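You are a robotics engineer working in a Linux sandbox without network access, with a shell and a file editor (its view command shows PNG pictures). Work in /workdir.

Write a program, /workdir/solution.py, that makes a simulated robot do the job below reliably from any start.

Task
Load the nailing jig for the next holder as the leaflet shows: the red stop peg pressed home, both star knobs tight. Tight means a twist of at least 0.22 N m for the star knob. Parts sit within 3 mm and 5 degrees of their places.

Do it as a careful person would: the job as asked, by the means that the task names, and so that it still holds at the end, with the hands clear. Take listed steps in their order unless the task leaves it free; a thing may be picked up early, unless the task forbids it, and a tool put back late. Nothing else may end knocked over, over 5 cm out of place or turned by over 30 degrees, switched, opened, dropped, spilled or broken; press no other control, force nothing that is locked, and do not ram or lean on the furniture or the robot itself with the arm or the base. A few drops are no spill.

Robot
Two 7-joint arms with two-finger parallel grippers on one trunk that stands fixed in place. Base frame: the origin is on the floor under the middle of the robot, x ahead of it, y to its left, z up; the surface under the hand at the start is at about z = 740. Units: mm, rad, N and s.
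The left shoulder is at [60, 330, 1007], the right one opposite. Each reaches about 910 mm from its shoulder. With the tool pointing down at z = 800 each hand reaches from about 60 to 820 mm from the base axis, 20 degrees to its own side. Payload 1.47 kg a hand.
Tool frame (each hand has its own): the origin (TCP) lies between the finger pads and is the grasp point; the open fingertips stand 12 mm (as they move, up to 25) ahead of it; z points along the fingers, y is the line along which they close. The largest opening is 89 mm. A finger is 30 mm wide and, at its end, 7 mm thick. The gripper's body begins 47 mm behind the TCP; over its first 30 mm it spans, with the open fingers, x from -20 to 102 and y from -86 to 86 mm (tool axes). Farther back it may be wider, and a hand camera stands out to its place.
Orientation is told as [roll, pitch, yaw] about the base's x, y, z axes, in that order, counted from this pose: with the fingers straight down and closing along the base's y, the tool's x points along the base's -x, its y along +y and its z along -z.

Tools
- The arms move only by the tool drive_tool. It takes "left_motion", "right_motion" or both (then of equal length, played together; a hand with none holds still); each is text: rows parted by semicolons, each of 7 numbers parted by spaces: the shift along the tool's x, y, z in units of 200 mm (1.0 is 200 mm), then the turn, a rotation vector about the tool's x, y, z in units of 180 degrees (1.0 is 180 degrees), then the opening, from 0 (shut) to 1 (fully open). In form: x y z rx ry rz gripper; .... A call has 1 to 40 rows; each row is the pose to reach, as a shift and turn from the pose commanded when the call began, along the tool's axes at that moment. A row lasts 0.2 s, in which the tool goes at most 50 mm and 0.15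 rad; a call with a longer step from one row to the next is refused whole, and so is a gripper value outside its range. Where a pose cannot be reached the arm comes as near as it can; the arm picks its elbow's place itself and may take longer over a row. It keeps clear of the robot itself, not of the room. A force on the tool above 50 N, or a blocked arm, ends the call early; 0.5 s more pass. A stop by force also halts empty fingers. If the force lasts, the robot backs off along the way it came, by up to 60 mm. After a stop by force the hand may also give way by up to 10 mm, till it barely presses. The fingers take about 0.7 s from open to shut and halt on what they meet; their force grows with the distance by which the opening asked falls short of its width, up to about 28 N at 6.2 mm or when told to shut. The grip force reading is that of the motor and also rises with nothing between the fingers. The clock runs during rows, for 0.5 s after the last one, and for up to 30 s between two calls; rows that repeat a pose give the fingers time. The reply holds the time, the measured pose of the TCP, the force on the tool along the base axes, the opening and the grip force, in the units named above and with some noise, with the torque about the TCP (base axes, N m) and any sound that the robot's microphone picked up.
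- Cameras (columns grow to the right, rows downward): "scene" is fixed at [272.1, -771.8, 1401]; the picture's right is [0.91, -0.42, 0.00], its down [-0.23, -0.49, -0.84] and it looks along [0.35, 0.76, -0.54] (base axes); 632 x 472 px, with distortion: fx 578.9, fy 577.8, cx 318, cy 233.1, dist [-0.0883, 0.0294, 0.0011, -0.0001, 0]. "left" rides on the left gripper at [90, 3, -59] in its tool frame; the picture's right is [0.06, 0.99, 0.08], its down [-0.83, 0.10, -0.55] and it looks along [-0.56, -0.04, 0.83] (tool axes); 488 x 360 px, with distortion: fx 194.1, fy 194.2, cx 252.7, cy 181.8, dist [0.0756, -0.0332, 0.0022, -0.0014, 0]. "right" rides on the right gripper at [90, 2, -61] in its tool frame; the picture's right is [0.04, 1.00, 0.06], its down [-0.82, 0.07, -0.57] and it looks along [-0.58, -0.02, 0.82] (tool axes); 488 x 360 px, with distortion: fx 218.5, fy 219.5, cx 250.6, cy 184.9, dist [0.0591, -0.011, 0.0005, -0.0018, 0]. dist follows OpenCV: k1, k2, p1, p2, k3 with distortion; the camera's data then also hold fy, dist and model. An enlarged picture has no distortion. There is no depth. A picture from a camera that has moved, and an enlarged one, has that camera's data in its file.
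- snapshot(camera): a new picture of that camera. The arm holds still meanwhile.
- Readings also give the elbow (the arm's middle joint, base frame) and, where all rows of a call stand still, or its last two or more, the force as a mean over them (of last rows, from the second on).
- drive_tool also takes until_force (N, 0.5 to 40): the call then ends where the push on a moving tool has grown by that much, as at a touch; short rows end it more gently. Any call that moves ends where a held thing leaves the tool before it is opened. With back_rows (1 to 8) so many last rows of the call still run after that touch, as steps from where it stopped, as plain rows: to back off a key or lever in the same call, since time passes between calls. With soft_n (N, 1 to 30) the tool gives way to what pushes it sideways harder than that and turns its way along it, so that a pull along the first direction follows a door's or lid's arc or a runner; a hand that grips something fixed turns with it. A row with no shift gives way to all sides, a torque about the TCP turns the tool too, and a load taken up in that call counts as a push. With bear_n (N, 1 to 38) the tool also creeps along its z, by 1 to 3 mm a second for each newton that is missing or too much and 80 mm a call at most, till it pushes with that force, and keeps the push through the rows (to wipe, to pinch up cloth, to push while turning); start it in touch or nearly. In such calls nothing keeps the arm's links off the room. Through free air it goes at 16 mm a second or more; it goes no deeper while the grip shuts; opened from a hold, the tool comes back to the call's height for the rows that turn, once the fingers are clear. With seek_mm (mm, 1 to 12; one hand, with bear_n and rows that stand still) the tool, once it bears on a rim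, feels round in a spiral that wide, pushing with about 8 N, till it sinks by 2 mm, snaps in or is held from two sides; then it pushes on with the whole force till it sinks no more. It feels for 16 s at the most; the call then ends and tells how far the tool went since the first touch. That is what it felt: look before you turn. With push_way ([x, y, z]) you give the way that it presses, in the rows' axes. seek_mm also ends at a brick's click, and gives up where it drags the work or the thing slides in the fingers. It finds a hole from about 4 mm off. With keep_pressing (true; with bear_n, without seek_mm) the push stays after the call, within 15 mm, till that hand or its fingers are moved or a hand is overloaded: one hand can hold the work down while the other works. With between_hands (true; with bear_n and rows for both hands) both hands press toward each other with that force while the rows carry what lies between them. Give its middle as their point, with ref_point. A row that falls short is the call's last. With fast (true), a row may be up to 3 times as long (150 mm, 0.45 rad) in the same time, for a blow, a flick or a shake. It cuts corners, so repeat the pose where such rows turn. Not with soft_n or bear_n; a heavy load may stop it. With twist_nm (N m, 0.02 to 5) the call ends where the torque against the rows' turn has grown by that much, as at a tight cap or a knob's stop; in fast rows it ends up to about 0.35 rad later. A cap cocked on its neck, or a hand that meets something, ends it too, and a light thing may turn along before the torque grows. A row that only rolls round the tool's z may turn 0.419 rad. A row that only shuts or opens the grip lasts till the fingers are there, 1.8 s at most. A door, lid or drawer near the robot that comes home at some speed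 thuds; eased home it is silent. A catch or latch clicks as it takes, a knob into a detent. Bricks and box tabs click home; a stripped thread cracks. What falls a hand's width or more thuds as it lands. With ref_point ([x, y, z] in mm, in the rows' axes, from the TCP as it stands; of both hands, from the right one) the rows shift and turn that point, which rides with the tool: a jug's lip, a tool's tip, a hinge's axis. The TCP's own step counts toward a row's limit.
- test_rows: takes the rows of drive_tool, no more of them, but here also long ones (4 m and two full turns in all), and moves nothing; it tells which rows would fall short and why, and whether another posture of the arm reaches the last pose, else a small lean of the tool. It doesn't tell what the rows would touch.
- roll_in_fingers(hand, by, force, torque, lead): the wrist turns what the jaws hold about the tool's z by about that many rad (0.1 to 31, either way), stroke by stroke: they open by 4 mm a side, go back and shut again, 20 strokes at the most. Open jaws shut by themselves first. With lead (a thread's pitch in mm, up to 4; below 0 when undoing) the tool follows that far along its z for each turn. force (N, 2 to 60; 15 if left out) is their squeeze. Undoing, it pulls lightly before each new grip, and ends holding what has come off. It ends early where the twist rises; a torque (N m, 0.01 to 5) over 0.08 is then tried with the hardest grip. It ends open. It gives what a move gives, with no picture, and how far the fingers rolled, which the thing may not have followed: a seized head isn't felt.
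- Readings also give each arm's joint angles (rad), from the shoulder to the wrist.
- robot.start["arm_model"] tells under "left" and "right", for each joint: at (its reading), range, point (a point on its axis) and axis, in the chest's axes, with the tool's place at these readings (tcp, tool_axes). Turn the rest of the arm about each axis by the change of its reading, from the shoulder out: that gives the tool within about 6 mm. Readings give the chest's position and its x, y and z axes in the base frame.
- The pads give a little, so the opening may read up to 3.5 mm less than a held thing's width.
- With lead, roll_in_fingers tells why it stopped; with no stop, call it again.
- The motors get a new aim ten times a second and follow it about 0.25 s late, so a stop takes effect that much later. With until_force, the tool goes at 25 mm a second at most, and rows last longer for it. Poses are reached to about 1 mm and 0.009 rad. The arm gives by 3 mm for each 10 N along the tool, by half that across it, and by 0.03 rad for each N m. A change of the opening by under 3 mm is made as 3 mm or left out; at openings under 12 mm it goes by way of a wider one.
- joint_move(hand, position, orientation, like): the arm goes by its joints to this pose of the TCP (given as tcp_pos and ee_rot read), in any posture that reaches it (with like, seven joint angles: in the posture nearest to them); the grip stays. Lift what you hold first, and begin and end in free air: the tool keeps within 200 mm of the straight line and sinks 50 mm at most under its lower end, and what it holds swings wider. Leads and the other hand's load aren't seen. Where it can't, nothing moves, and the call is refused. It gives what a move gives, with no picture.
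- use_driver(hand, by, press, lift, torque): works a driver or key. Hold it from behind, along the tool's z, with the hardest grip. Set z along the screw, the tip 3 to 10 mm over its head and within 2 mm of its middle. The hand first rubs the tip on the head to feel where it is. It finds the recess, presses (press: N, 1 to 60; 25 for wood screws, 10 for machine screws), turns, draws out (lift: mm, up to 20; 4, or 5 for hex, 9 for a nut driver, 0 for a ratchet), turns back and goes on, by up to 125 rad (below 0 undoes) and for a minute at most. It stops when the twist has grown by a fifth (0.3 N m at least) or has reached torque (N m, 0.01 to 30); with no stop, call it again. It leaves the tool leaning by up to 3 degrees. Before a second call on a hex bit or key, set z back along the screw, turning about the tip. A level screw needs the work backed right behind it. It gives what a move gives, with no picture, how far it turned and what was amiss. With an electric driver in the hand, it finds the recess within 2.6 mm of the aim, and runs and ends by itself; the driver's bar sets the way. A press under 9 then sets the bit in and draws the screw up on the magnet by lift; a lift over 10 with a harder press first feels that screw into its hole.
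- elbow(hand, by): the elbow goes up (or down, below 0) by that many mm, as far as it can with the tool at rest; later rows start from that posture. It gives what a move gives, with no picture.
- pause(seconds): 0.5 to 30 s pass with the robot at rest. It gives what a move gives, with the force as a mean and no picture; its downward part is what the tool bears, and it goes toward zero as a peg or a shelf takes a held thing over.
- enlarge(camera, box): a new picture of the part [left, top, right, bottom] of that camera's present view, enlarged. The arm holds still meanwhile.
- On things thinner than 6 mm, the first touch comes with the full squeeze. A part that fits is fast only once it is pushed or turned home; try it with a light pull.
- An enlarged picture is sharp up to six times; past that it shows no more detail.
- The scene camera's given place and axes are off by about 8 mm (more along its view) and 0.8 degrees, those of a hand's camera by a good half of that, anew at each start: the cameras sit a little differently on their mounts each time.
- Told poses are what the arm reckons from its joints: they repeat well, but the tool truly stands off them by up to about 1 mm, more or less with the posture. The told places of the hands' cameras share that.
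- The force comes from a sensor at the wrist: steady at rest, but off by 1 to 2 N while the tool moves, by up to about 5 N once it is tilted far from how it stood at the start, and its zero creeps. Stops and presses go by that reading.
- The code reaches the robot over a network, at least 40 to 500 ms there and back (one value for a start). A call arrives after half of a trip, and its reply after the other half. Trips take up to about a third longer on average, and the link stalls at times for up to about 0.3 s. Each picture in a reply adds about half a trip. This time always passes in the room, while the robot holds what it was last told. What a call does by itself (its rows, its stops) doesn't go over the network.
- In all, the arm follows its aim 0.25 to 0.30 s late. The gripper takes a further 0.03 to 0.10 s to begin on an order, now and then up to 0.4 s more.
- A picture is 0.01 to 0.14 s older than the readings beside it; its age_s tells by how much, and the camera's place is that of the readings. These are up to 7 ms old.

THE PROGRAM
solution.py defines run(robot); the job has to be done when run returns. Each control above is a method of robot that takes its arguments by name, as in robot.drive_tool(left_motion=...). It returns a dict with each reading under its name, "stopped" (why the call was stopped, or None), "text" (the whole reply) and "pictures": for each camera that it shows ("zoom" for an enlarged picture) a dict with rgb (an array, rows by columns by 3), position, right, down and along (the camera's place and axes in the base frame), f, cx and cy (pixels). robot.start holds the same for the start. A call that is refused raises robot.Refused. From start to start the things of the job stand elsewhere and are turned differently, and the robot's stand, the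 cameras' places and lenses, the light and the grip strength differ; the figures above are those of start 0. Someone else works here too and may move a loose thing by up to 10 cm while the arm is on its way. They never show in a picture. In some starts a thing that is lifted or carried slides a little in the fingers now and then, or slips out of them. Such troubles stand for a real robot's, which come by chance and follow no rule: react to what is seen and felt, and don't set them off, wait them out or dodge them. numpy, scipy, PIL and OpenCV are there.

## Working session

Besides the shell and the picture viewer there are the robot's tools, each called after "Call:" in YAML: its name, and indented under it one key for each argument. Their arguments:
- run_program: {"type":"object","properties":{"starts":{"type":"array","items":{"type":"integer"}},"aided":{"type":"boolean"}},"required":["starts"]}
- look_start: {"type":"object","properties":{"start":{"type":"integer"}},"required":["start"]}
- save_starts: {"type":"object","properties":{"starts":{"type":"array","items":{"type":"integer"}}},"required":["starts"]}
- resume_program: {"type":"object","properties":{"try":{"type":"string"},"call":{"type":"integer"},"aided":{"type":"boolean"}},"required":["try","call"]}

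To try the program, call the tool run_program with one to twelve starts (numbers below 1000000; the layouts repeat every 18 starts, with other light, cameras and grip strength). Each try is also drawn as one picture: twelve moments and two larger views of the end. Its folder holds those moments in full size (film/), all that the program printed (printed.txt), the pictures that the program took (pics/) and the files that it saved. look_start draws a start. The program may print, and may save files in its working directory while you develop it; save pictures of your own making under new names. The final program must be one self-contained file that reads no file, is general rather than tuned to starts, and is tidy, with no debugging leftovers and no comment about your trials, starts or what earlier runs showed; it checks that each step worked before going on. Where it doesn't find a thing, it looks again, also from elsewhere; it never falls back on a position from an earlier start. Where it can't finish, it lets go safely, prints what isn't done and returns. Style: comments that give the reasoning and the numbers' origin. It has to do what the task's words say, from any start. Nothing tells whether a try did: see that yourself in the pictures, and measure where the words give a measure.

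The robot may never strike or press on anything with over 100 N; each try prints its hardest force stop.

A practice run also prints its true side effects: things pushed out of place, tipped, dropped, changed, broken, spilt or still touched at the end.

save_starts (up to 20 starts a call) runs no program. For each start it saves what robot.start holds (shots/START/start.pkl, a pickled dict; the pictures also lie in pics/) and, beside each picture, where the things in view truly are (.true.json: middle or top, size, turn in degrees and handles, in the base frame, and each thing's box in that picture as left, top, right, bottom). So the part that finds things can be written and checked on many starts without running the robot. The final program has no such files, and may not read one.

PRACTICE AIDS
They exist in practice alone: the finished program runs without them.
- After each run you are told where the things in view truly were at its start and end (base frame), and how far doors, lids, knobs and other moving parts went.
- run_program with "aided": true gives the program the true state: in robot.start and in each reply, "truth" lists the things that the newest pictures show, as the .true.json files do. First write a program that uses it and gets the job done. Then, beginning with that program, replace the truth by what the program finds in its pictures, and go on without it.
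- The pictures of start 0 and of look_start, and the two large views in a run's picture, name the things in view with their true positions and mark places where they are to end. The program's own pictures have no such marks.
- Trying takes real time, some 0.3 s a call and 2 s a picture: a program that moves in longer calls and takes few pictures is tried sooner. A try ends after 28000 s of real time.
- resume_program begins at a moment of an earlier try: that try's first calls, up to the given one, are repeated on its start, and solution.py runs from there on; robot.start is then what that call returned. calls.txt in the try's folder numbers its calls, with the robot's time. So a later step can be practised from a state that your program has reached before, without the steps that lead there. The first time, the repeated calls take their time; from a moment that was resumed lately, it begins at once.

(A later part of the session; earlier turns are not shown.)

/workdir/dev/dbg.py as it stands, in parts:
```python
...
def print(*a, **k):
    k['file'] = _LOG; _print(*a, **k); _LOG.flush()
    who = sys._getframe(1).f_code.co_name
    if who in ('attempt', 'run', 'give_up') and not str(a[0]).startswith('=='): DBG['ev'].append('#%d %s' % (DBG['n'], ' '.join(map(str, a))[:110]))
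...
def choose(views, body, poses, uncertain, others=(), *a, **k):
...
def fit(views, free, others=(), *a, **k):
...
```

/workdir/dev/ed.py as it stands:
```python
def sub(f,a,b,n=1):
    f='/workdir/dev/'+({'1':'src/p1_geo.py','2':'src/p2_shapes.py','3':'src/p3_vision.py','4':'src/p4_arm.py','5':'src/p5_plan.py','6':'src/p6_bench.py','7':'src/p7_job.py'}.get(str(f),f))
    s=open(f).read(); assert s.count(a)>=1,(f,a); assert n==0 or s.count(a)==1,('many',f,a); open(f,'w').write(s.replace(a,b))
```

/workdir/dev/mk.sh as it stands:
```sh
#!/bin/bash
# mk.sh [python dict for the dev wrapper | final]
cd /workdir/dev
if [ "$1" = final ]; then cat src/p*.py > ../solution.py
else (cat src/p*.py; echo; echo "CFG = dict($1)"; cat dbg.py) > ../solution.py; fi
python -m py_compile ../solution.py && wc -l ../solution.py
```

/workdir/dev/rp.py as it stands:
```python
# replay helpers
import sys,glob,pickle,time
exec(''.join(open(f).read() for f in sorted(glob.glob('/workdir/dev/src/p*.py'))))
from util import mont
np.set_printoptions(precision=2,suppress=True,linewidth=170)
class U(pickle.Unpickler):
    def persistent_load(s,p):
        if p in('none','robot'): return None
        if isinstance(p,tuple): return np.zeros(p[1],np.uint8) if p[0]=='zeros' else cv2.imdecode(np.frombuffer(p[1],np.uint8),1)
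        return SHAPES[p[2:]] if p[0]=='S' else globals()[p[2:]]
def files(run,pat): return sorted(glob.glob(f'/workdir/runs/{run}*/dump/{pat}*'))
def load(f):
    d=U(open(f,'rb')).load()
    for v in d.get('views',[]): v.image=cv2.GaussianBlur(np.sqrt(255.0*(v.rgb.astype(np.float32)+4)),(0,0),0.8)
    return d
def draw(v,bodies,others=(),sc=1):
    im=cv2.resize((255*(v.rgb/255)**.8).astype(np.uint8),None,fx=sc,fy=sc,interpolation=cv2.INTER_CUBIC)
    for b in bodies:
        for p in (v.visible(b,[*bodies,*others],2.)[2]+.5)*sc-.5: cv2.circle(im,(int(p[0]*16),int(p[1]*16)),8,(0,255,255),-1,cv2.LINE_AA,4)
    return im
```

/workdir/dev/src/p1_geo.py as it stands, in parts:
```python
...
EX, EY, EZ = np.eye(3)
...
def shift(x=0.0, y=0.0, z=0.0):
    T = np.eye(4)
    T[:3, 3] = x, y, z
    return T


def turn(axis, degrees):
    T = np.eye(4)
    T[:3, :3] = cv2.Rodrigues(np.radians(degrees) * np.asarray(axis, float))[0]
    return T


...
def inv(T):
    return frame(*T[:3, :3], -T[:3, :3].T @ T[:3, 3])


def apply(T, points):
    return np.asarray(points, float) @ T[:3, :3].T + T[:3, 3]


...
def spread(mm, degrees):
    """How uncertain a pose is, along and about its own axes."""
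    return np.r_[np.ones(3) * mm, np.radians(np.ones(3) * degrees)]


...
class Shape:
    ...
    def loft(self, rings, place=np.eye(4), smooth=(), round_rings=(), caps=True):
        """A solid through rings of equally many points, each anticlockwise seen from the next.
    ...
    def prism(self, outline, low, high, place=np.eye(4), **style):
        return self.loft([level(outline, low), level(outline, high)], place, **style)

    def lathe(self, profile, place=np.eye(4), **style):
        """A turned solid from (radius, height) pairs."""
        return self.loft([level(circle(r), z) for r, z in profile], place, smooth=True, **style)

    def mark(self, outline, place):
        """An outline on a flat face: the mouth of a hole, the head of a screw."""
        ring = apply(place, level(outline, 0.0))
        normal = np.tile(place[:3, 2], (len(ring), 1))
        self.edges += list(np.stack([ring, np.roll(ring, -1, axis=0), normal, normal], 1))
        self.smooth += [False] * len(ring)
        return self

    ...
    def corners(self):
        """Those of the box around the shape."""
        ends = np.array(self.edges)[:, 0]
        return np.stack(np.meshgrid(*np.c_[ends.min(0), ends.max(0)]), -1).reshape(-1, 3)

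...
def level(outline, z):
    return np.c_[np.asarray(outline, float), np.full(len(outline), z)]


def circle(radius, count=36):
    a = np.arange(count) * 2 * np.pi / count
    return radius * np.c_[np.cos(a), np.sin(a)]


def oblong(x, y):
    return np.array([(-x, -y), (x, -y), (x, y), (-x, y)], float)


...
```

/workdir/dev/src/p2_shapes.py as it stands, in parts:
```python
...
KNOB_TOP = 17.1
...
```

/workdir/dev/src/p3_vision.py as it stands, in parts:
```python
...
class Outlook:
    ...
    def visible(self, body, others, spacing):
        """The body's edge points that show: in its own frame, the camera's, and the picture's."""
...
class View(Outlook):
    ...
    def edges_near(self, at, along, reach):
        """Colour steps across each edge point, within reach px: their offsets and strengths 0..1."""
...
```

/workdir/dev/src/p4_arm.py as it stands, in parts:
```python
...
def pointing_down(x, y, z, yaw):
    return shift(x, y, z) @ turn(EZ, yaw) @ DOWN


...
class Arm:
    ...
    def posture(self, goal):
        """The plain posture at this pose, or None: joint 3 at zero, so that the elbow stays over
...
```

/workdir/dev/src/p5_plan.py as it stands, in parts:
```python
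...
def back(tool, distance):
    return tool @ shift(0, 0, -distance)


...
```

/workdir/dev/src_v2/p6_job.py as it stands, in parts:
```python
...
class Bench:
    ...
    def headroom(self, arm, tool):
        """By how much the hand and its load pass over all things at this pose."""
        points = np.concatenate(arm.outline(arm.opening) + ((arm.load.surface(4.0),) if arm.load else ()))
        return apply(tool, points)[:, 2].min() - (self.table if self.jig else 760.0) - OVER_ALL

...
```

View /workdir/dev/a.png

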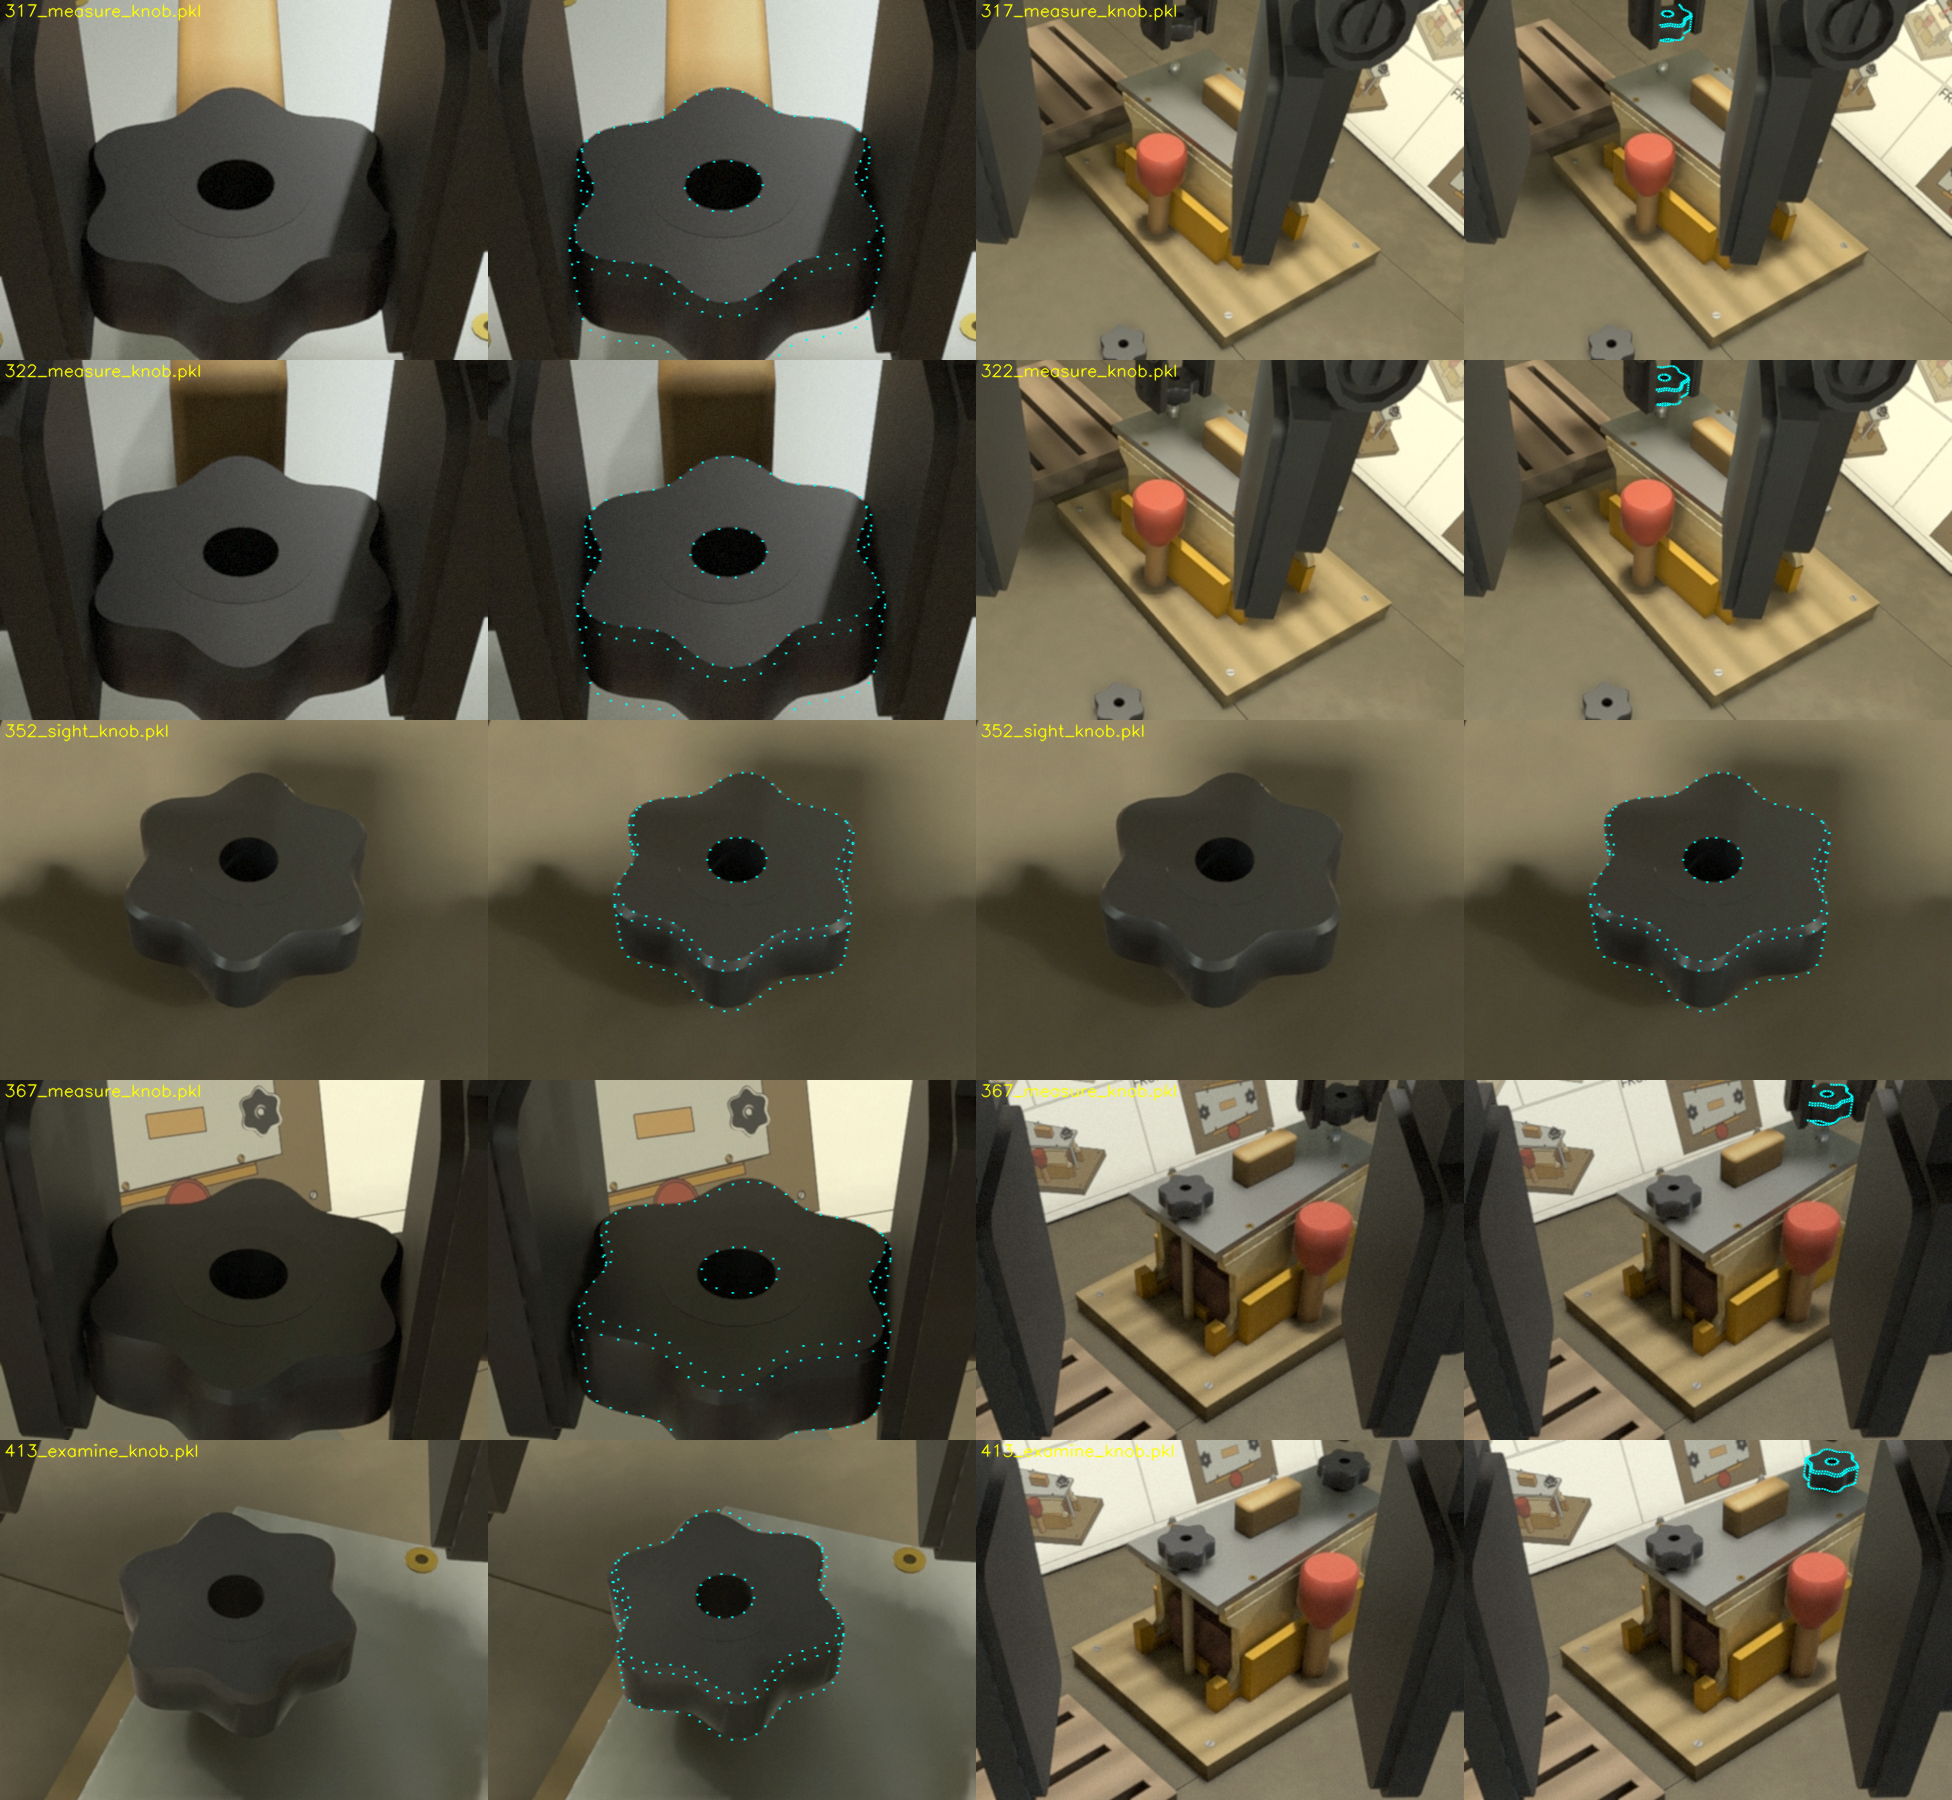

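```bash
cd /workdir/dev && cat > t.py <<'E'
from rp import *
def mk(lo=5.6,top=17.1,ch=1.2,ins=0.8,r0=17.2,amp=1.83,h2=0.,hole=4.36,hub=9.):
    def star(inset, z):
        a=np.arange(72) * np.pi / 6
        radius = r0 + amp * np.cos(a) + h2*np.cos(2*a) - inset
        return level(radius[:, None] * circle(1.0, 72), z)
    shape = Shape().loft([star(0, lo), star(0, top - ch), star(ins, top)], smooth=True)
    return shape.lathe([(hub, 0), (hub, lo)]).mark(circle(hole), shift(0,0,top))
D=[]
for f in files('01[678]','*knob*'):
    try: d=load(f)
    except Exception as e: print(f,e); continue
    if not hasattr(d['views'][0],'stand'):
        for v in d['views']: v.stand=1
    if 'measure' in f and any(k in f for k in('018_start4/dump/367','018_start4/dump/378','018_start4/dump/389')): continue
    b=d['body']; v=d['views'][:1]
    if 'examine' in f: choose(v,b,d['poses'],spread(2,[.2,.2,2]),d['others'])
    D.append((f,v,b,b.pose,d['others']))
print(len(D))
def score(**p):
    sh=mk(**p); out=[]
    for f,v,b,p0,o in D:
        b.shape=sh; b.pose=p0
        fit(v,{b:spread(1.5,[.3,.3,2])},o,(1.5,.8,.5),spacing=1.0)
        _,q,at,al=v[0].visible(b,o,1.0); mm=np.median(q[:,2])/v[0].f
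        _,pl,st=v[0].edges_near(at,al,int(1/mm+1))
        out.append((st*np.exp(-.5*(pl*mm/.2)**2)).max(1).mean())
    return np.mean(out)
P=dict(lo=5.6,ch=1.2,ins=0.8,r0=17.2,amp=1.83,h2=0.,hole=4.36)
for it in range(2):
  for k,st in dict(lo=.3,ch=.2,ins=.15,r0=.1,amp=.08,h2=.08,hole=.08).items():
    st/=1+it
    vals=[P[k]+st*i for i in (range(-1,6) if k=='lo' and not it else range(-2,3))]
    sc=[score(**{**P,k:x}) for x in vals]; P[k]=vals[int(np.argmax(sc))]
    print(k,np.round(vals,2),np.round(sc,3).tolist(),flush=True)
print(P)
E
time python t.py
```

```text
39
numpy/_core/fromnumeric.py:3860: RuntimeWarning: Mean of empty slice.
  return _methods._mean(a, axis=axis, dtype=dtype,
numpy/_core/_methods.py:144: RuntimeWarning: invalid value encountered in scalar divide
  ret = ret.dtype.type(ret / rcount)
Traceback (most recent call last):
  File "/workdir/dev/t.py", line 34, in <module>
    sc=[score(**{**P,k:x}) for x in vals]; P[k]=vals[int(np.argmax(sc))]
        ~~~~~^^^^^^^^^^^^^
  File "/workdir/dev/t.py", line 26, in score
    _,pl,st=v[0].edges_near(at,al,int(1/mm+1))
                                  ~~~^^^^^^^^
ValueError: cannot convert float NaN to integer

real	0m2.489s
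user	0m4.296s
sys	0m0.264s
```

```bash
cd /workdir/dev && sed -i 's/^    D.append((f,v,b,b.pose,d\[.others.\]))/    s=choose(v,b,[b.pose],spread(2,[.2,.2,2]),d["others"])\n    if s>.35: D.append((f,v,b,b.pose,d["others"]))\n    else: print("skip",f[14:],s)/' t.py && time OMP_NUM_THREADS=1 python t.py
```

```text
skip 016_start6/dump/034_sight_knob.pkl 0.13778318
skip 016_start6/dump/289_measure_knob.pkl 0.0
skip 016_start6/dump/293_measure_knob.pkl 0.27128667
skip 016_start6/dump/313_examine_knob.pkl 0.0
skip 016_start6/dump/328_measure_knob.pkl 0.0
skip 016_start6/dump/332_measure_knob.pkl 0.0
skip 016_start6/dump/352_examine_knob.pkl 0.0
32
lo [5.3 5.6 5.9 6.2 6.5 6.8 7.1] [0.595, 0.604, 0.617, 0.636, 0.657, 0.669, 0.666]
ch [0.8 1.  1.2 1.4 1.6] [0.661, 0.666, 0.669, 0.669, 0.664]
ins [0.5  0.65 0.8  0.95 1.1 ] [0.571, 0.631, 0.669, 0.654, 0.583]
r0 [17.  17.1 17.2 17.3 17.4] [0.603, 0.648, 0.669, 0.667, 0.646]
amp [1.67 1.75 1.83 1.91 1.99] [0.616, 0.651, 0.669, 0.659, 0.632]
h2 [-0.16 -0.08  0.    0.08  0.16] [0.62, 0.654, 0.669, 0.662, 0.633]
hole [4.2  4.28 4.36 4.44 4.52] [0.672, 0.674, 0.669, 0.657, 0.642]
lo [6.5  6.65 6.8  6.95 7.1 ] [0.663, 0.671, 0.674, 0.675, 0.669]
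ch [1.2 1.3 1.4 1.5 1.6] [0.676, 0.676, 0.675, 0.671, 0.67]
ins [0.65 0.73 0.8  0.88 0.95] [0.629, 0.658, 0.676, 0.681, 0.674]
r0 [17.1  17.15 17.2  17.25 17.3 ] [0.648, 0.669, 0.681, 0.687, 0.687]
amp [1.75 1.79 1.83 1.87 1.91] [0.677, 0.686, 0.687, 0.683, 0.674]
h2 [-0.08 -0.04  0.    0.04  0.08] [0.674, 0.685, 0.687, 0.685, 0.676]
hole [4.2  4.24 4.28 4.32 4.36] [0.685, 0.687, 0.687, 0.686, 0.681]
{'lo': 6.95, 'ch': 1.2, 'ins': 0.875, 'r0': 17.3, 'amp': 1.83, 'h2': 0.0, 'hole': 4.28}
real	0m44.828s
user	0m34.105s
sys	0m10.719s
```

```bash
cd /workdir/dev && cp -r src src_v3 && cat > e.py <<'E'
from ed import sub
sub(2,'radius = 17.2 + 1.83','radius = 17.28 + 1.83')
sub(2,'''    shape = Shape().loft([star(0, 5.6), star(0, KNOB_TOP - 1.2), star(0.8, KNOB_TOP)], smooth=True)
''','''    shape = Shape().loft([star(0, 6.9), star(0, KNOB_TOP - 1.2), star(0.88, KNOB_TOP)],
                         smooth=True, round_rings=(1,))
''')
sub(2,'for yaw in (0, 15, 30, 45)][1:]','for yaw in range(0, 60, 10)][1:]')
sub(2,'[(9.0, 0), (9.0, 5.6)]).mark(circle(4.36), top).mark(circle(4.36), turn','[(9.0, 0), (9.0, 6.9)]).mark(circle(4.28), top).mark(circle(4.28), turn')
sub(2,'"""Roughly the knuckles, the palm and the wrist."""','"""Roughly the knuckles, the palm, the wrist and the box on its back."""')
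sub(2,'''    return shape.prism(oblong(20, 36), -76, -47).prism(oblong(40, 56), -250, -76)
''','''    shape.prism(oblong(20, 36), -76, -47).prism(oblong(40, 56), -250, -76)
    return shape.prism(oblong(11, 24), -140, -85, shift(-50))
''')
sub(6,'goal = pointing_down(420, 260 * arm.sign, 1060, -45 * arm.sign)','goal = pointing_down(450, 250 * arm.sign, 1070, -45 * arm.sign) @ turn(EY, -28)')
E
python e.py; cat > t.py <<'E'
from rp import *
class R: pass
k,n,job=U(open('/workdir/runs/018_start4/ck10_346.pkl','rb')).load()
for arm in job.arms:
  for x,y,z,t in ((450,250,1070,-28),(470,250,1070,-28),(420,260,1060,0)):
    g=pointing_down(x, y * arm.sign, z, -45 * arm.sign) @ turn(EY, t)
    print(arm.side,arm.posture(g),g[:3,2], job.headroom(arm,g))
    C=g@arm.mount
    q=apply(inv(C),apply(job.jig.pose,job.jig.shape.corners())); at=q[:,:2]/q[:,2:]*arm.lens['f']+(244,180)
    q=apply(inv(arm.mount),[[16,0,25],[16,44,12]]); print(at.min(0),at.max(0),'finger',q[:,:2]/q[:,2:]*arm.lens['f']+(244,180), C[:3,3])
print(arm.model['range'])
E
python t.py
```

```text
left [ 0.05 -0.57  0.    2.41  0.39  0.97  2.23] [ 0.33 -0.33 -0.88] 171.09005137278575
[162.06 130.26] [267.21 213.91] finger [[235.42 207.44]
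 [314.63 220.92]] [ 373.71  327.82 1082.62]
left [ 0.05 -0.5   0.    2.36  0.4   0.95  2.22] [ 0.33 -0.33 -0.88] 171.09005137278575
[155.21 126.1 ] [262.85 212.62] finger [[235.42 207.44]
 [314.63 220.92]] [ 393.71  327.82 1082.62]
left [ 0.19 -0.38  0.    2.15  0.    1.37  2.55] [ 0.  0. -1.] 164.55380797025475
[161.57 215.58] [276.69 313.64] finger [[235.42 207.44]
 [314.63 220.92]] [ 356.91  324.61 1122.3 ]
right [ 0.05 -0.57  0.    2.41  0.39  0.97  2.23] [ 0.33  0.33 -0.88] 170.23855597710542
[165.13  81.66] [283.27 192.46] finger [[244.79 199.14]
 [321.8  220.85]] [ 376.07 -330.23 1080.98]
right [ 0.05 -0.5   0.    2.36  0.4   0.95  2.22] [ 0.33  0.33 -0.88] 170.23855597710542
[169.59  75.72] [289.87 191.11] finger [[244.79 199.14]
 [321.8  220.85]] [ 396.07 -330.23 1080.98]
right [ 0.19 -0.38  0.    2.15  0.    1.37  2.55] [ 0.  0. -1.] 163.5894297868075
[153.92 173.12] [272.34 281.12] finger [[244.79 199.14]
 [321.8  220.85]] [ 358.74 -327.57 1120.87]
[[-3.05433, 3.05433], [-2.02458, 2.05949], [-3.05433, 3.05433], [-0.05236, 3.15905], [-3.05433, 3.05433], [-1.65806, 3.10669], [-3.05433, 3.05433]]
```

```bash
cd /workdir/dev && ./mk.sh ""
```

```text
1978 ../solution.py
```

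Call:
run_program:
  starts: [0,5,13,14,15,16,17,19]

```text
start 0: the program ran to its end; ended at 968 s after 401 calls; force stops 0; side effects: none; picture: runs/019_start0/film.png
truly, at the start (base frame, mm): side slat middle [616.0, 279.0, 772.0], turned -78.0 degrees; side slat middle [572.0, 270.0, 772.0], turned -78.0 degrees; tapered core middle [560.0, -251.0, 769.0], turned -83.0 degrees; face slat middle [661.0, 287.0, 790.0], turned -78.0 degrees; nail guide middle [689.0, -293.0, 754.0], turned -99.0 degrees; stop peg middle [476.0, 114.0, 797.0], turned 86.0 degrees; star knob middle [465.0, 6.0, 748.0], turned -91.0 degrees; star knob middle [467.0, -121.0, 748.0], turned -114.0 degrees; peg block middle [476.0, 114.0, 751.0], turned -60.0 degrees
truly, at the end (base frame, mm): side slat middle [614.0, -3.0, 799.0], turned -87.0 degrees; side slat middle [691.0, -5.0, 799.0], turned -96.0 degrees; tapered core middle [652.0, -4.0, 787.0], turned -92.0 degrees; face slat middle [653.0, -4.0, 836.0], turned -92.0 degrees; nail guide middle [653.0, -4.0, 854.0], turned -92.0 degrees; stop peg middle [590.0, -3.0, 793.0], turned 83.0 degrees; star knob middle [654.0, 68.0, 855.0], turned -39.0 degrees; star knob middle [650.0, -78.0, 855.0], turned -45.0 degrees; peg block middle [476.0, 114.0, 751.0], turned -60.0 degrees; slat stand middle [616.0, 278.0, 752.0], turned -78.0 degrees
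steps 13 calls 401 cpu 76 | #279 Could not seat the left knob: it is no longer where it was. | #401 The jig is loaded.

start 5: the program ran to its end; ended at 849 s after 376 calls; force stops 0; side effects: none; picture: runs/019_start5/film.png
truly, at the start (base frame, mm): side slat middle [701.0, 236.0, 771.0], turned -91.0 degrees; side slat middle [614.0, 238.0, 771.0], turned -91.0 degrees; tapered core middle [582.0, -315.0, 769.0], turned -107.0 degrees; face slat middle [657.0, 236.0, 788.0], turned -91.0 degrees; nail guide middle [720.0, -287.0, 754.0], turned -79.0 degrees; stop peg middle [486.0, 107.0, 796.0], turned 165.0 degrees; star knob middle [496.0, -23.0, 749.0], turned -81.0 degrees; star knob middle [479.0, -117.0, 749.0], turned -70.0 degrees; peg block middle [486.0, 107.0, 751.0], turned -126.0 degrees; slat stand middle [657.0, 236.0, 752.0], turned -91.0 degrees
truly, at the end (base frame, mm): side slat middle [701.0, -23.0, 798.0], turned -98.0 degrees; side slat middle [628.0, -19.0, 798.0], turned -89.0 degrees; tapered core middle [664.0, -22.0, 786.0], turned -93.0 degrees; face slat middle [665.0, -21.0, 833.0], turned -93.0 degrees; nail guide middle [665.0, -21.0, 850.0], turned -93.0 degrees; stop peg middle [604.0, -19.0, 792.0], turned 162.0 degrees; star knob middle [668.0, 47.0, 850.0], turned -136.0 degrees; star knob middle [660.0, -91.0, 850.0], turned -134.0 degrees; peg block middle [486.0, 107.0, 751.0], turned -126.0 degrees; slat stand middle [653.0, 236.0, 752.0], turned -91.0 degrees
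steps 13 calls 376 cpu 79 | #376 The jig is loaded.

start 13: the program ran to its end; ended at 418 s after 167 calls; force stops 0; side effects: jg side0 is still touched; picture: runs/019_start13/film.png
truly, at the start (base frame, mm): side slat middle [644.0, 223.0, 777.0], turned -68.0 degrees; side slat middle [688.0, 240.0, 777.0], turned 112.0 degrees; tapered core middle [469.0, -276.0, 774.0], turned -111.0 degrees; face slat middle [602.0, 206.0, 795.0], turned 112.0 degrees; nail guide middle [671.0, -345.0, 759.0], turned -98.0 degrees; stop peg middle [508.0, 59.0, 803.0], turned -37.0 degrees; star knob middle [502.0, -56.0, 753.0], turned -105.0 degrees; star knob middle [467.0, -168.0, 753.0], turned -108.0 degrees; peg block middle [508.0, 59.0, 756.0], turned -96.0 degrees; slat stand middle [645.0, 223.0, 757.0], turned -68.0 degrees
truly, at the end (base frame, mm): side slat middle [457.0, -244.0, 1053.0], turned 45.0 degrees; side slat middle [688.0, 240.0, 777.0], turned 112.0 degrees; tapered core middle [663.0, -69.0, 793.0], turned -96.0 degrees; face slat middle [602.0, 206.0, 795.0], turned 112.0 degrees; nail guide middle [671.0, -345.0, 759.0], turned -98.0 degrees; stop peg middle [508.0, 59.0, 803.0], turned -37.0 degrees; star knob middle [502.0, -56.0, 753.0], turned -105.0 degrees; star knob middle [467.0, -168.0, 753.0], turned -108.0 degrees; slat stand middle [645.0, 223.0, 757.0], turned -68.0 degrees; peg block middle [508.0, 59.0, 756.0], turned -96.0 degrees
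solution.py:1280: UserWarning: Gimbal lock detected. Setting third angle to zero since it is not possible to uniquely determine all angles.
  self.travel(arm, goal)
solution.py:1270: UserWarning: Gimbal lock detected. Setting third angle to zero since it is not possible to uniquely determine all angles.
  arm.swing(over)
steps 2 calls 167 cpu 142 | #94 Could not seat the far side slat: it has slid too far for the grip that the other hand meant to take. | #105 Could not seat the far side slat: it has slid too far for the grip that the other hand meant to take. | #136 Could not seat the far side slat: it has slid too far for the grip that the other hand meant to take. | #163 Could not seat the far side slat: it has slid too far to be seated in the way that was meant. | #164 Could not get clear: there is no room to put it down. | #164 Could not seat the far side slat: there is no room to put it down. | #165 Could not seat the far side slat: there is no room to put it down. | #166 Could not get clear: there is no room to put it down. | #166 Could not let go: there is no room to put it down. | #167 Not done: seat the far side slat; seat the near side slat; seat the face slat; seat the stop peg; press the st

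start 14: the program ran to its end; ended at 979 s after 423 calls; force stops 0; side effects: none; picture: runs/019_start14/film.png
truly, at the start (base frame, mm): side slat middle [657.0, 327.0, 779.0], turned 92.0 degrees; side slat middle [570.0, 326.0, 779.0], turned -88.0 degrees; tapered core middle [597.0, -177.0, 777.0], turned -82.0 degrees; face slat middle [613.0, 327.0, 796.0], turned 92.0 degrees; nail guide middle [760.0, -233.0, 762.0], turned -116.0 degrees; stop peg middle [532.0, 145.0, 804.0], turned -40.0 degrees; star knob middle [517.0, -16.0, 757.0], turned -78.0 degrees; star knob middle [484.0, -111.0, 757.0], turned -98.0 degrees; peg block middle [532.0, 145.0, 760.0], turned -43.0 degrees
truly, at the end (base frame, mm): side slat middle [710.0, 57.0, 805.0], turned -90.0 degrees; side slat middle [639.0, 52.0, 805.0], turned -81.0 degrees; tapered core middle [674.0, 54.0, 794.0], turned -86.0 degrees; face slat middle [675.0, 54.0, 840.0], turned -86.0 degrees; nail guide middle [675.0, 54.0, 857.0], turned -86.0 degrees; stop peg middle [615.0, 49.0, 800.0], turned 23.0 degrees; star knob middle [669.0, 122.0, 858.0], turned 170.0 degrees; star knob middle [679.0, -15.0, 858.0], turned 108.0 degrees; peg block middle [532.0, 145.0, 760.0], turned -43.0 degrees; slat stand middle [612.0, 327.0, 761.0], turned -88.0 degrees
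steps 13 calls 423 cpu 81 | #13 Could not find the jig: the jig is not to be seen. | #381 Could not tighten the right knob: it is not tight on the guide. | #393 Could not tighten the right knob: it is not tight on the guide. | #423 The jig is loaded.

start 15: the program ran to its end; ended at 972 s after 385 calls; force stops 0; side effects: none; picture: runs/019_start15/film.png
truly, at the start (base frame, mm): side slat middle [682.0, 247.0, 778.0], turned -111.0 degrees; side slat middle [604.0, 278.0, 778.0], turned -111.0 degrees; tapered core middle [526.0, -290.0, 776.0], turned -93.0 degrees; face slat middle [642.0, 261.0, 795.0], turned -111.0 degrees; nail guide middle [703.0, -281.0, 762.0], turned -59.0 degrees; stop peg middle [482.0, 89.0, 802.0], turned 84.0 degrees; star knob middle [500.0, -30.0, 757.0], turned -133.0 degrees; star knob middle [483.0, -99.0, 757.0], turned -98.0 degrees; peg block middle [482.0, 89.0, 759.0], turned -103.0 degrees; slat stand middle [642.0, 262.0, 760.0], turned -111.0 degrees
truly, at the end (base frame, mm): side slat middle [706.0, -32.0, 804.0], turned -97.0 degrees; side slat middle [636.0, -30.0, 804.0], turned -88.0 degrees; tapered core middle [671.0, -31.0, 793.0], turned -92.0 degrees; face slat middle [672.0, -31.0, 838.0], turned -93.0 degrees; nail guide middle [672.0, -31.0, 855.0], turned -93.0 degrees; stop peg middle [614.0, -29.0, 799.0], turned 80.0 degrees; star knob middle [675.0, 36.0, 855.0], turned -155.0 degrees; star knob middle [669.0, -98.0, 855.0], turned -169.0 degrees; peg block middle [482.0, 89.0, 759.0], turned -103.0 degrees; slat stand middle [642.0, 263.0, 760.0], turned -110.0 degrees
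steps 13 calls 385 cpu 88 | #385 The jig is loaded.

start 16: the program ran to its end; ended at 1017 s after 420 calls; force stops 0; side effects: none; picture: runs/019_start16/film.png
truly, at the start (base frame, mm): side slat middle [701.0, 253.0, 771.0], turned -118.0 degrees; side slat middle [663.0, 273.0, 771.0], turned -118.0 degrees; tapered core middle [577.0, -196.0, 769.0], turned -90.0 degrees; face slat middle [738.0, 232.0, 788.0], turned -118.0 degrees; nail guide middle [743.0, -204.0, 755.0], turned -88.0 degrees; stop peg middle [552.0, 140.0, 795.0], turned 79.0 degrees; star knob middle [533.0, 3.0, 750.0], turned -93.0 degrees; star knob middle [507.0, -108.0, 750.0], turned -124.0 degrees; peg block middle [552.0, 140.0, 752.0], turned -49.0 degrees
truly, at the end (base frame, mm): side slat middle [652.0, 7.0, 797.0], turned -84.0 degrees; side slat middle [722.0, 8.0, 797.0], turned -94.0 degrees; tapered core middle [687.0, 7.0, 786.0], turned -89.0 degrees; face slat middle [685.0, 6.0, 831.0], turned -91.0 degrees; nail guide middle [687.0, 6.0, 848.0], turned -89.0 degrees; stop peg middle [627.0, 6.0, 792.0], turned 138.0 degrees; star knob middle [686.0, 74.0, 849.0], turned -139.0 degrees; star knob middle [687.0, -61.0, 849.0], turned -178.0 degrees; peg block middle [552.0, 140.0, 752.0], turned -49.0 degrees; slat stand middle [700.0, 253.0, 753.0], turned -118.0 degrees
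steps 13 calls 420 cpu 85 | #336 Could not tighten the left knob: it is not tight on the guide. | #420 The jig is loaded.

start 17: the program ran to its end; ended at 979 s after 434 calls; force stops 1, the hardest at 50 N; side effects: none; picture: runs/019_start17/film.png
truly, at the start (base frame, mm): side slat middle [748.0, 257.0, 771.0], turned 75.0 degrees; side slat middle [704.0, 268.0, 771.0], turned 75.0 degrees; tapered core middle [563.0, -223.0, 769.0], turned -87.0 degrees; face slat middle [661.0, 279.0, 789.0], turned -105.0 degrees; nail guide middle [730.0, -235.0, 754.0], turned -67.0 degrees; stop peg middle [531.0, 65.0, 797.0], turned -44.0 degrees; star knob middle [507.0, 8.0, 748.0], turned -118.0 degrees; star knob middle [492.0, -73.0, 748.0], turned -142.0 degrees; peg block middle [531.0, 65.0, 751.0], turned -96.0 degrees
truly, at the end (base frame, mm): side slat middle [710.0, 3.0, 798.0], turned -95.0 degrees; side slat middle [635.0, 3.0, 798.0], turned -85.0 degrees; tapered core middle [672.0, 3.0, 787.0], turned -90.0 degrees; face slat middle [673.0, 2.0, 835.0], turned -90.0 degrees; nail guide middle [673.0, 2.0, 853.0], turned -90.0 degrees; stop peg middle [611.0, 3.0, 793.0], turned 13.0 degrees; star knob middle [672.0, 75.0, 853.0], turned 62.0 degrees; star knob middle [672.0, -69.0, 853.0], turned -6.0 degrees; peg block middle [531.0, 65.0, 751.0], turned -96.0 degrees; slat stand middle [704.0, 269.0, 752.0], turned -105.0 degrees
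steps 13 calls 434 cpu 86 | #54 SLIP at [ 563. -224.  847.] | #54 Could not seat the core: it has slipped out of the fingers. | #434 The jig is loaded.

start 19: the program ran to its end; ended at 897 s after 389 calls; force stops 0; side effects: none; picture: runs/019_start19/film.png
truly, at the start (base frame, mm): side slat middle [597.0, 304.0, 772.0], turned -70.0 degrees; side slat middle [638.0, 318.0, 772.0], turned 110.0 degrees; tapered core middle [535.0, -209.0, 769.0], turned -56.0 degrees; face slat middle [556.0, 289.0, 789.0], turned 110.0 degrees; nail guide middle [708.0, -209.0, 755.0], turned -99.0 degrees; stop peg middle [509.0, 168.0, 796.0], turned -156.0 degrees; star knob middle [491.0, -23.0, 750.0], turned -94.0 degrees; star knob middle [506.0, -111.0, 750.0], turned -90.0 degrees; peg block middle [509.0, 168.0, 752.0], turned -61.0 degrees; slat stand middle [597.0, 303.0, 753.0], turned -70.0 degrees
truly, at the end (base frame, mm): side slat middle [636.0, 30.0, 798.0], turned -84.0 degrees; side slat middle [707.0, 31.0, 798.0], turned -94.0 degrees; tapered core middle [671.0, 30.0, 787.0], turned -89.0 degrees; face slat middle [672.0, 31.0, 833.0], turned -89.0 degrees; nail guide middle [671.0, 31.0, 850.0], turned -89.0 degrees; stop peg middle [611.0, 28.0, 793.0], turned -97.0 degrees; star knob middle [670.0, 99.0, 851.0], turned -52.0 degrees; star knob middle [673.0, -40.0, 851.0], turned -53.0 degrees; peg block middle [508.0, 168.0, 752.0], turned -61.0 degrees; slat stand middle [597.0, 303.0, 753.0], turned -71.0 degrees
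steps 13 calls 389 cpu 70 | #389 The jig is loaded.
```

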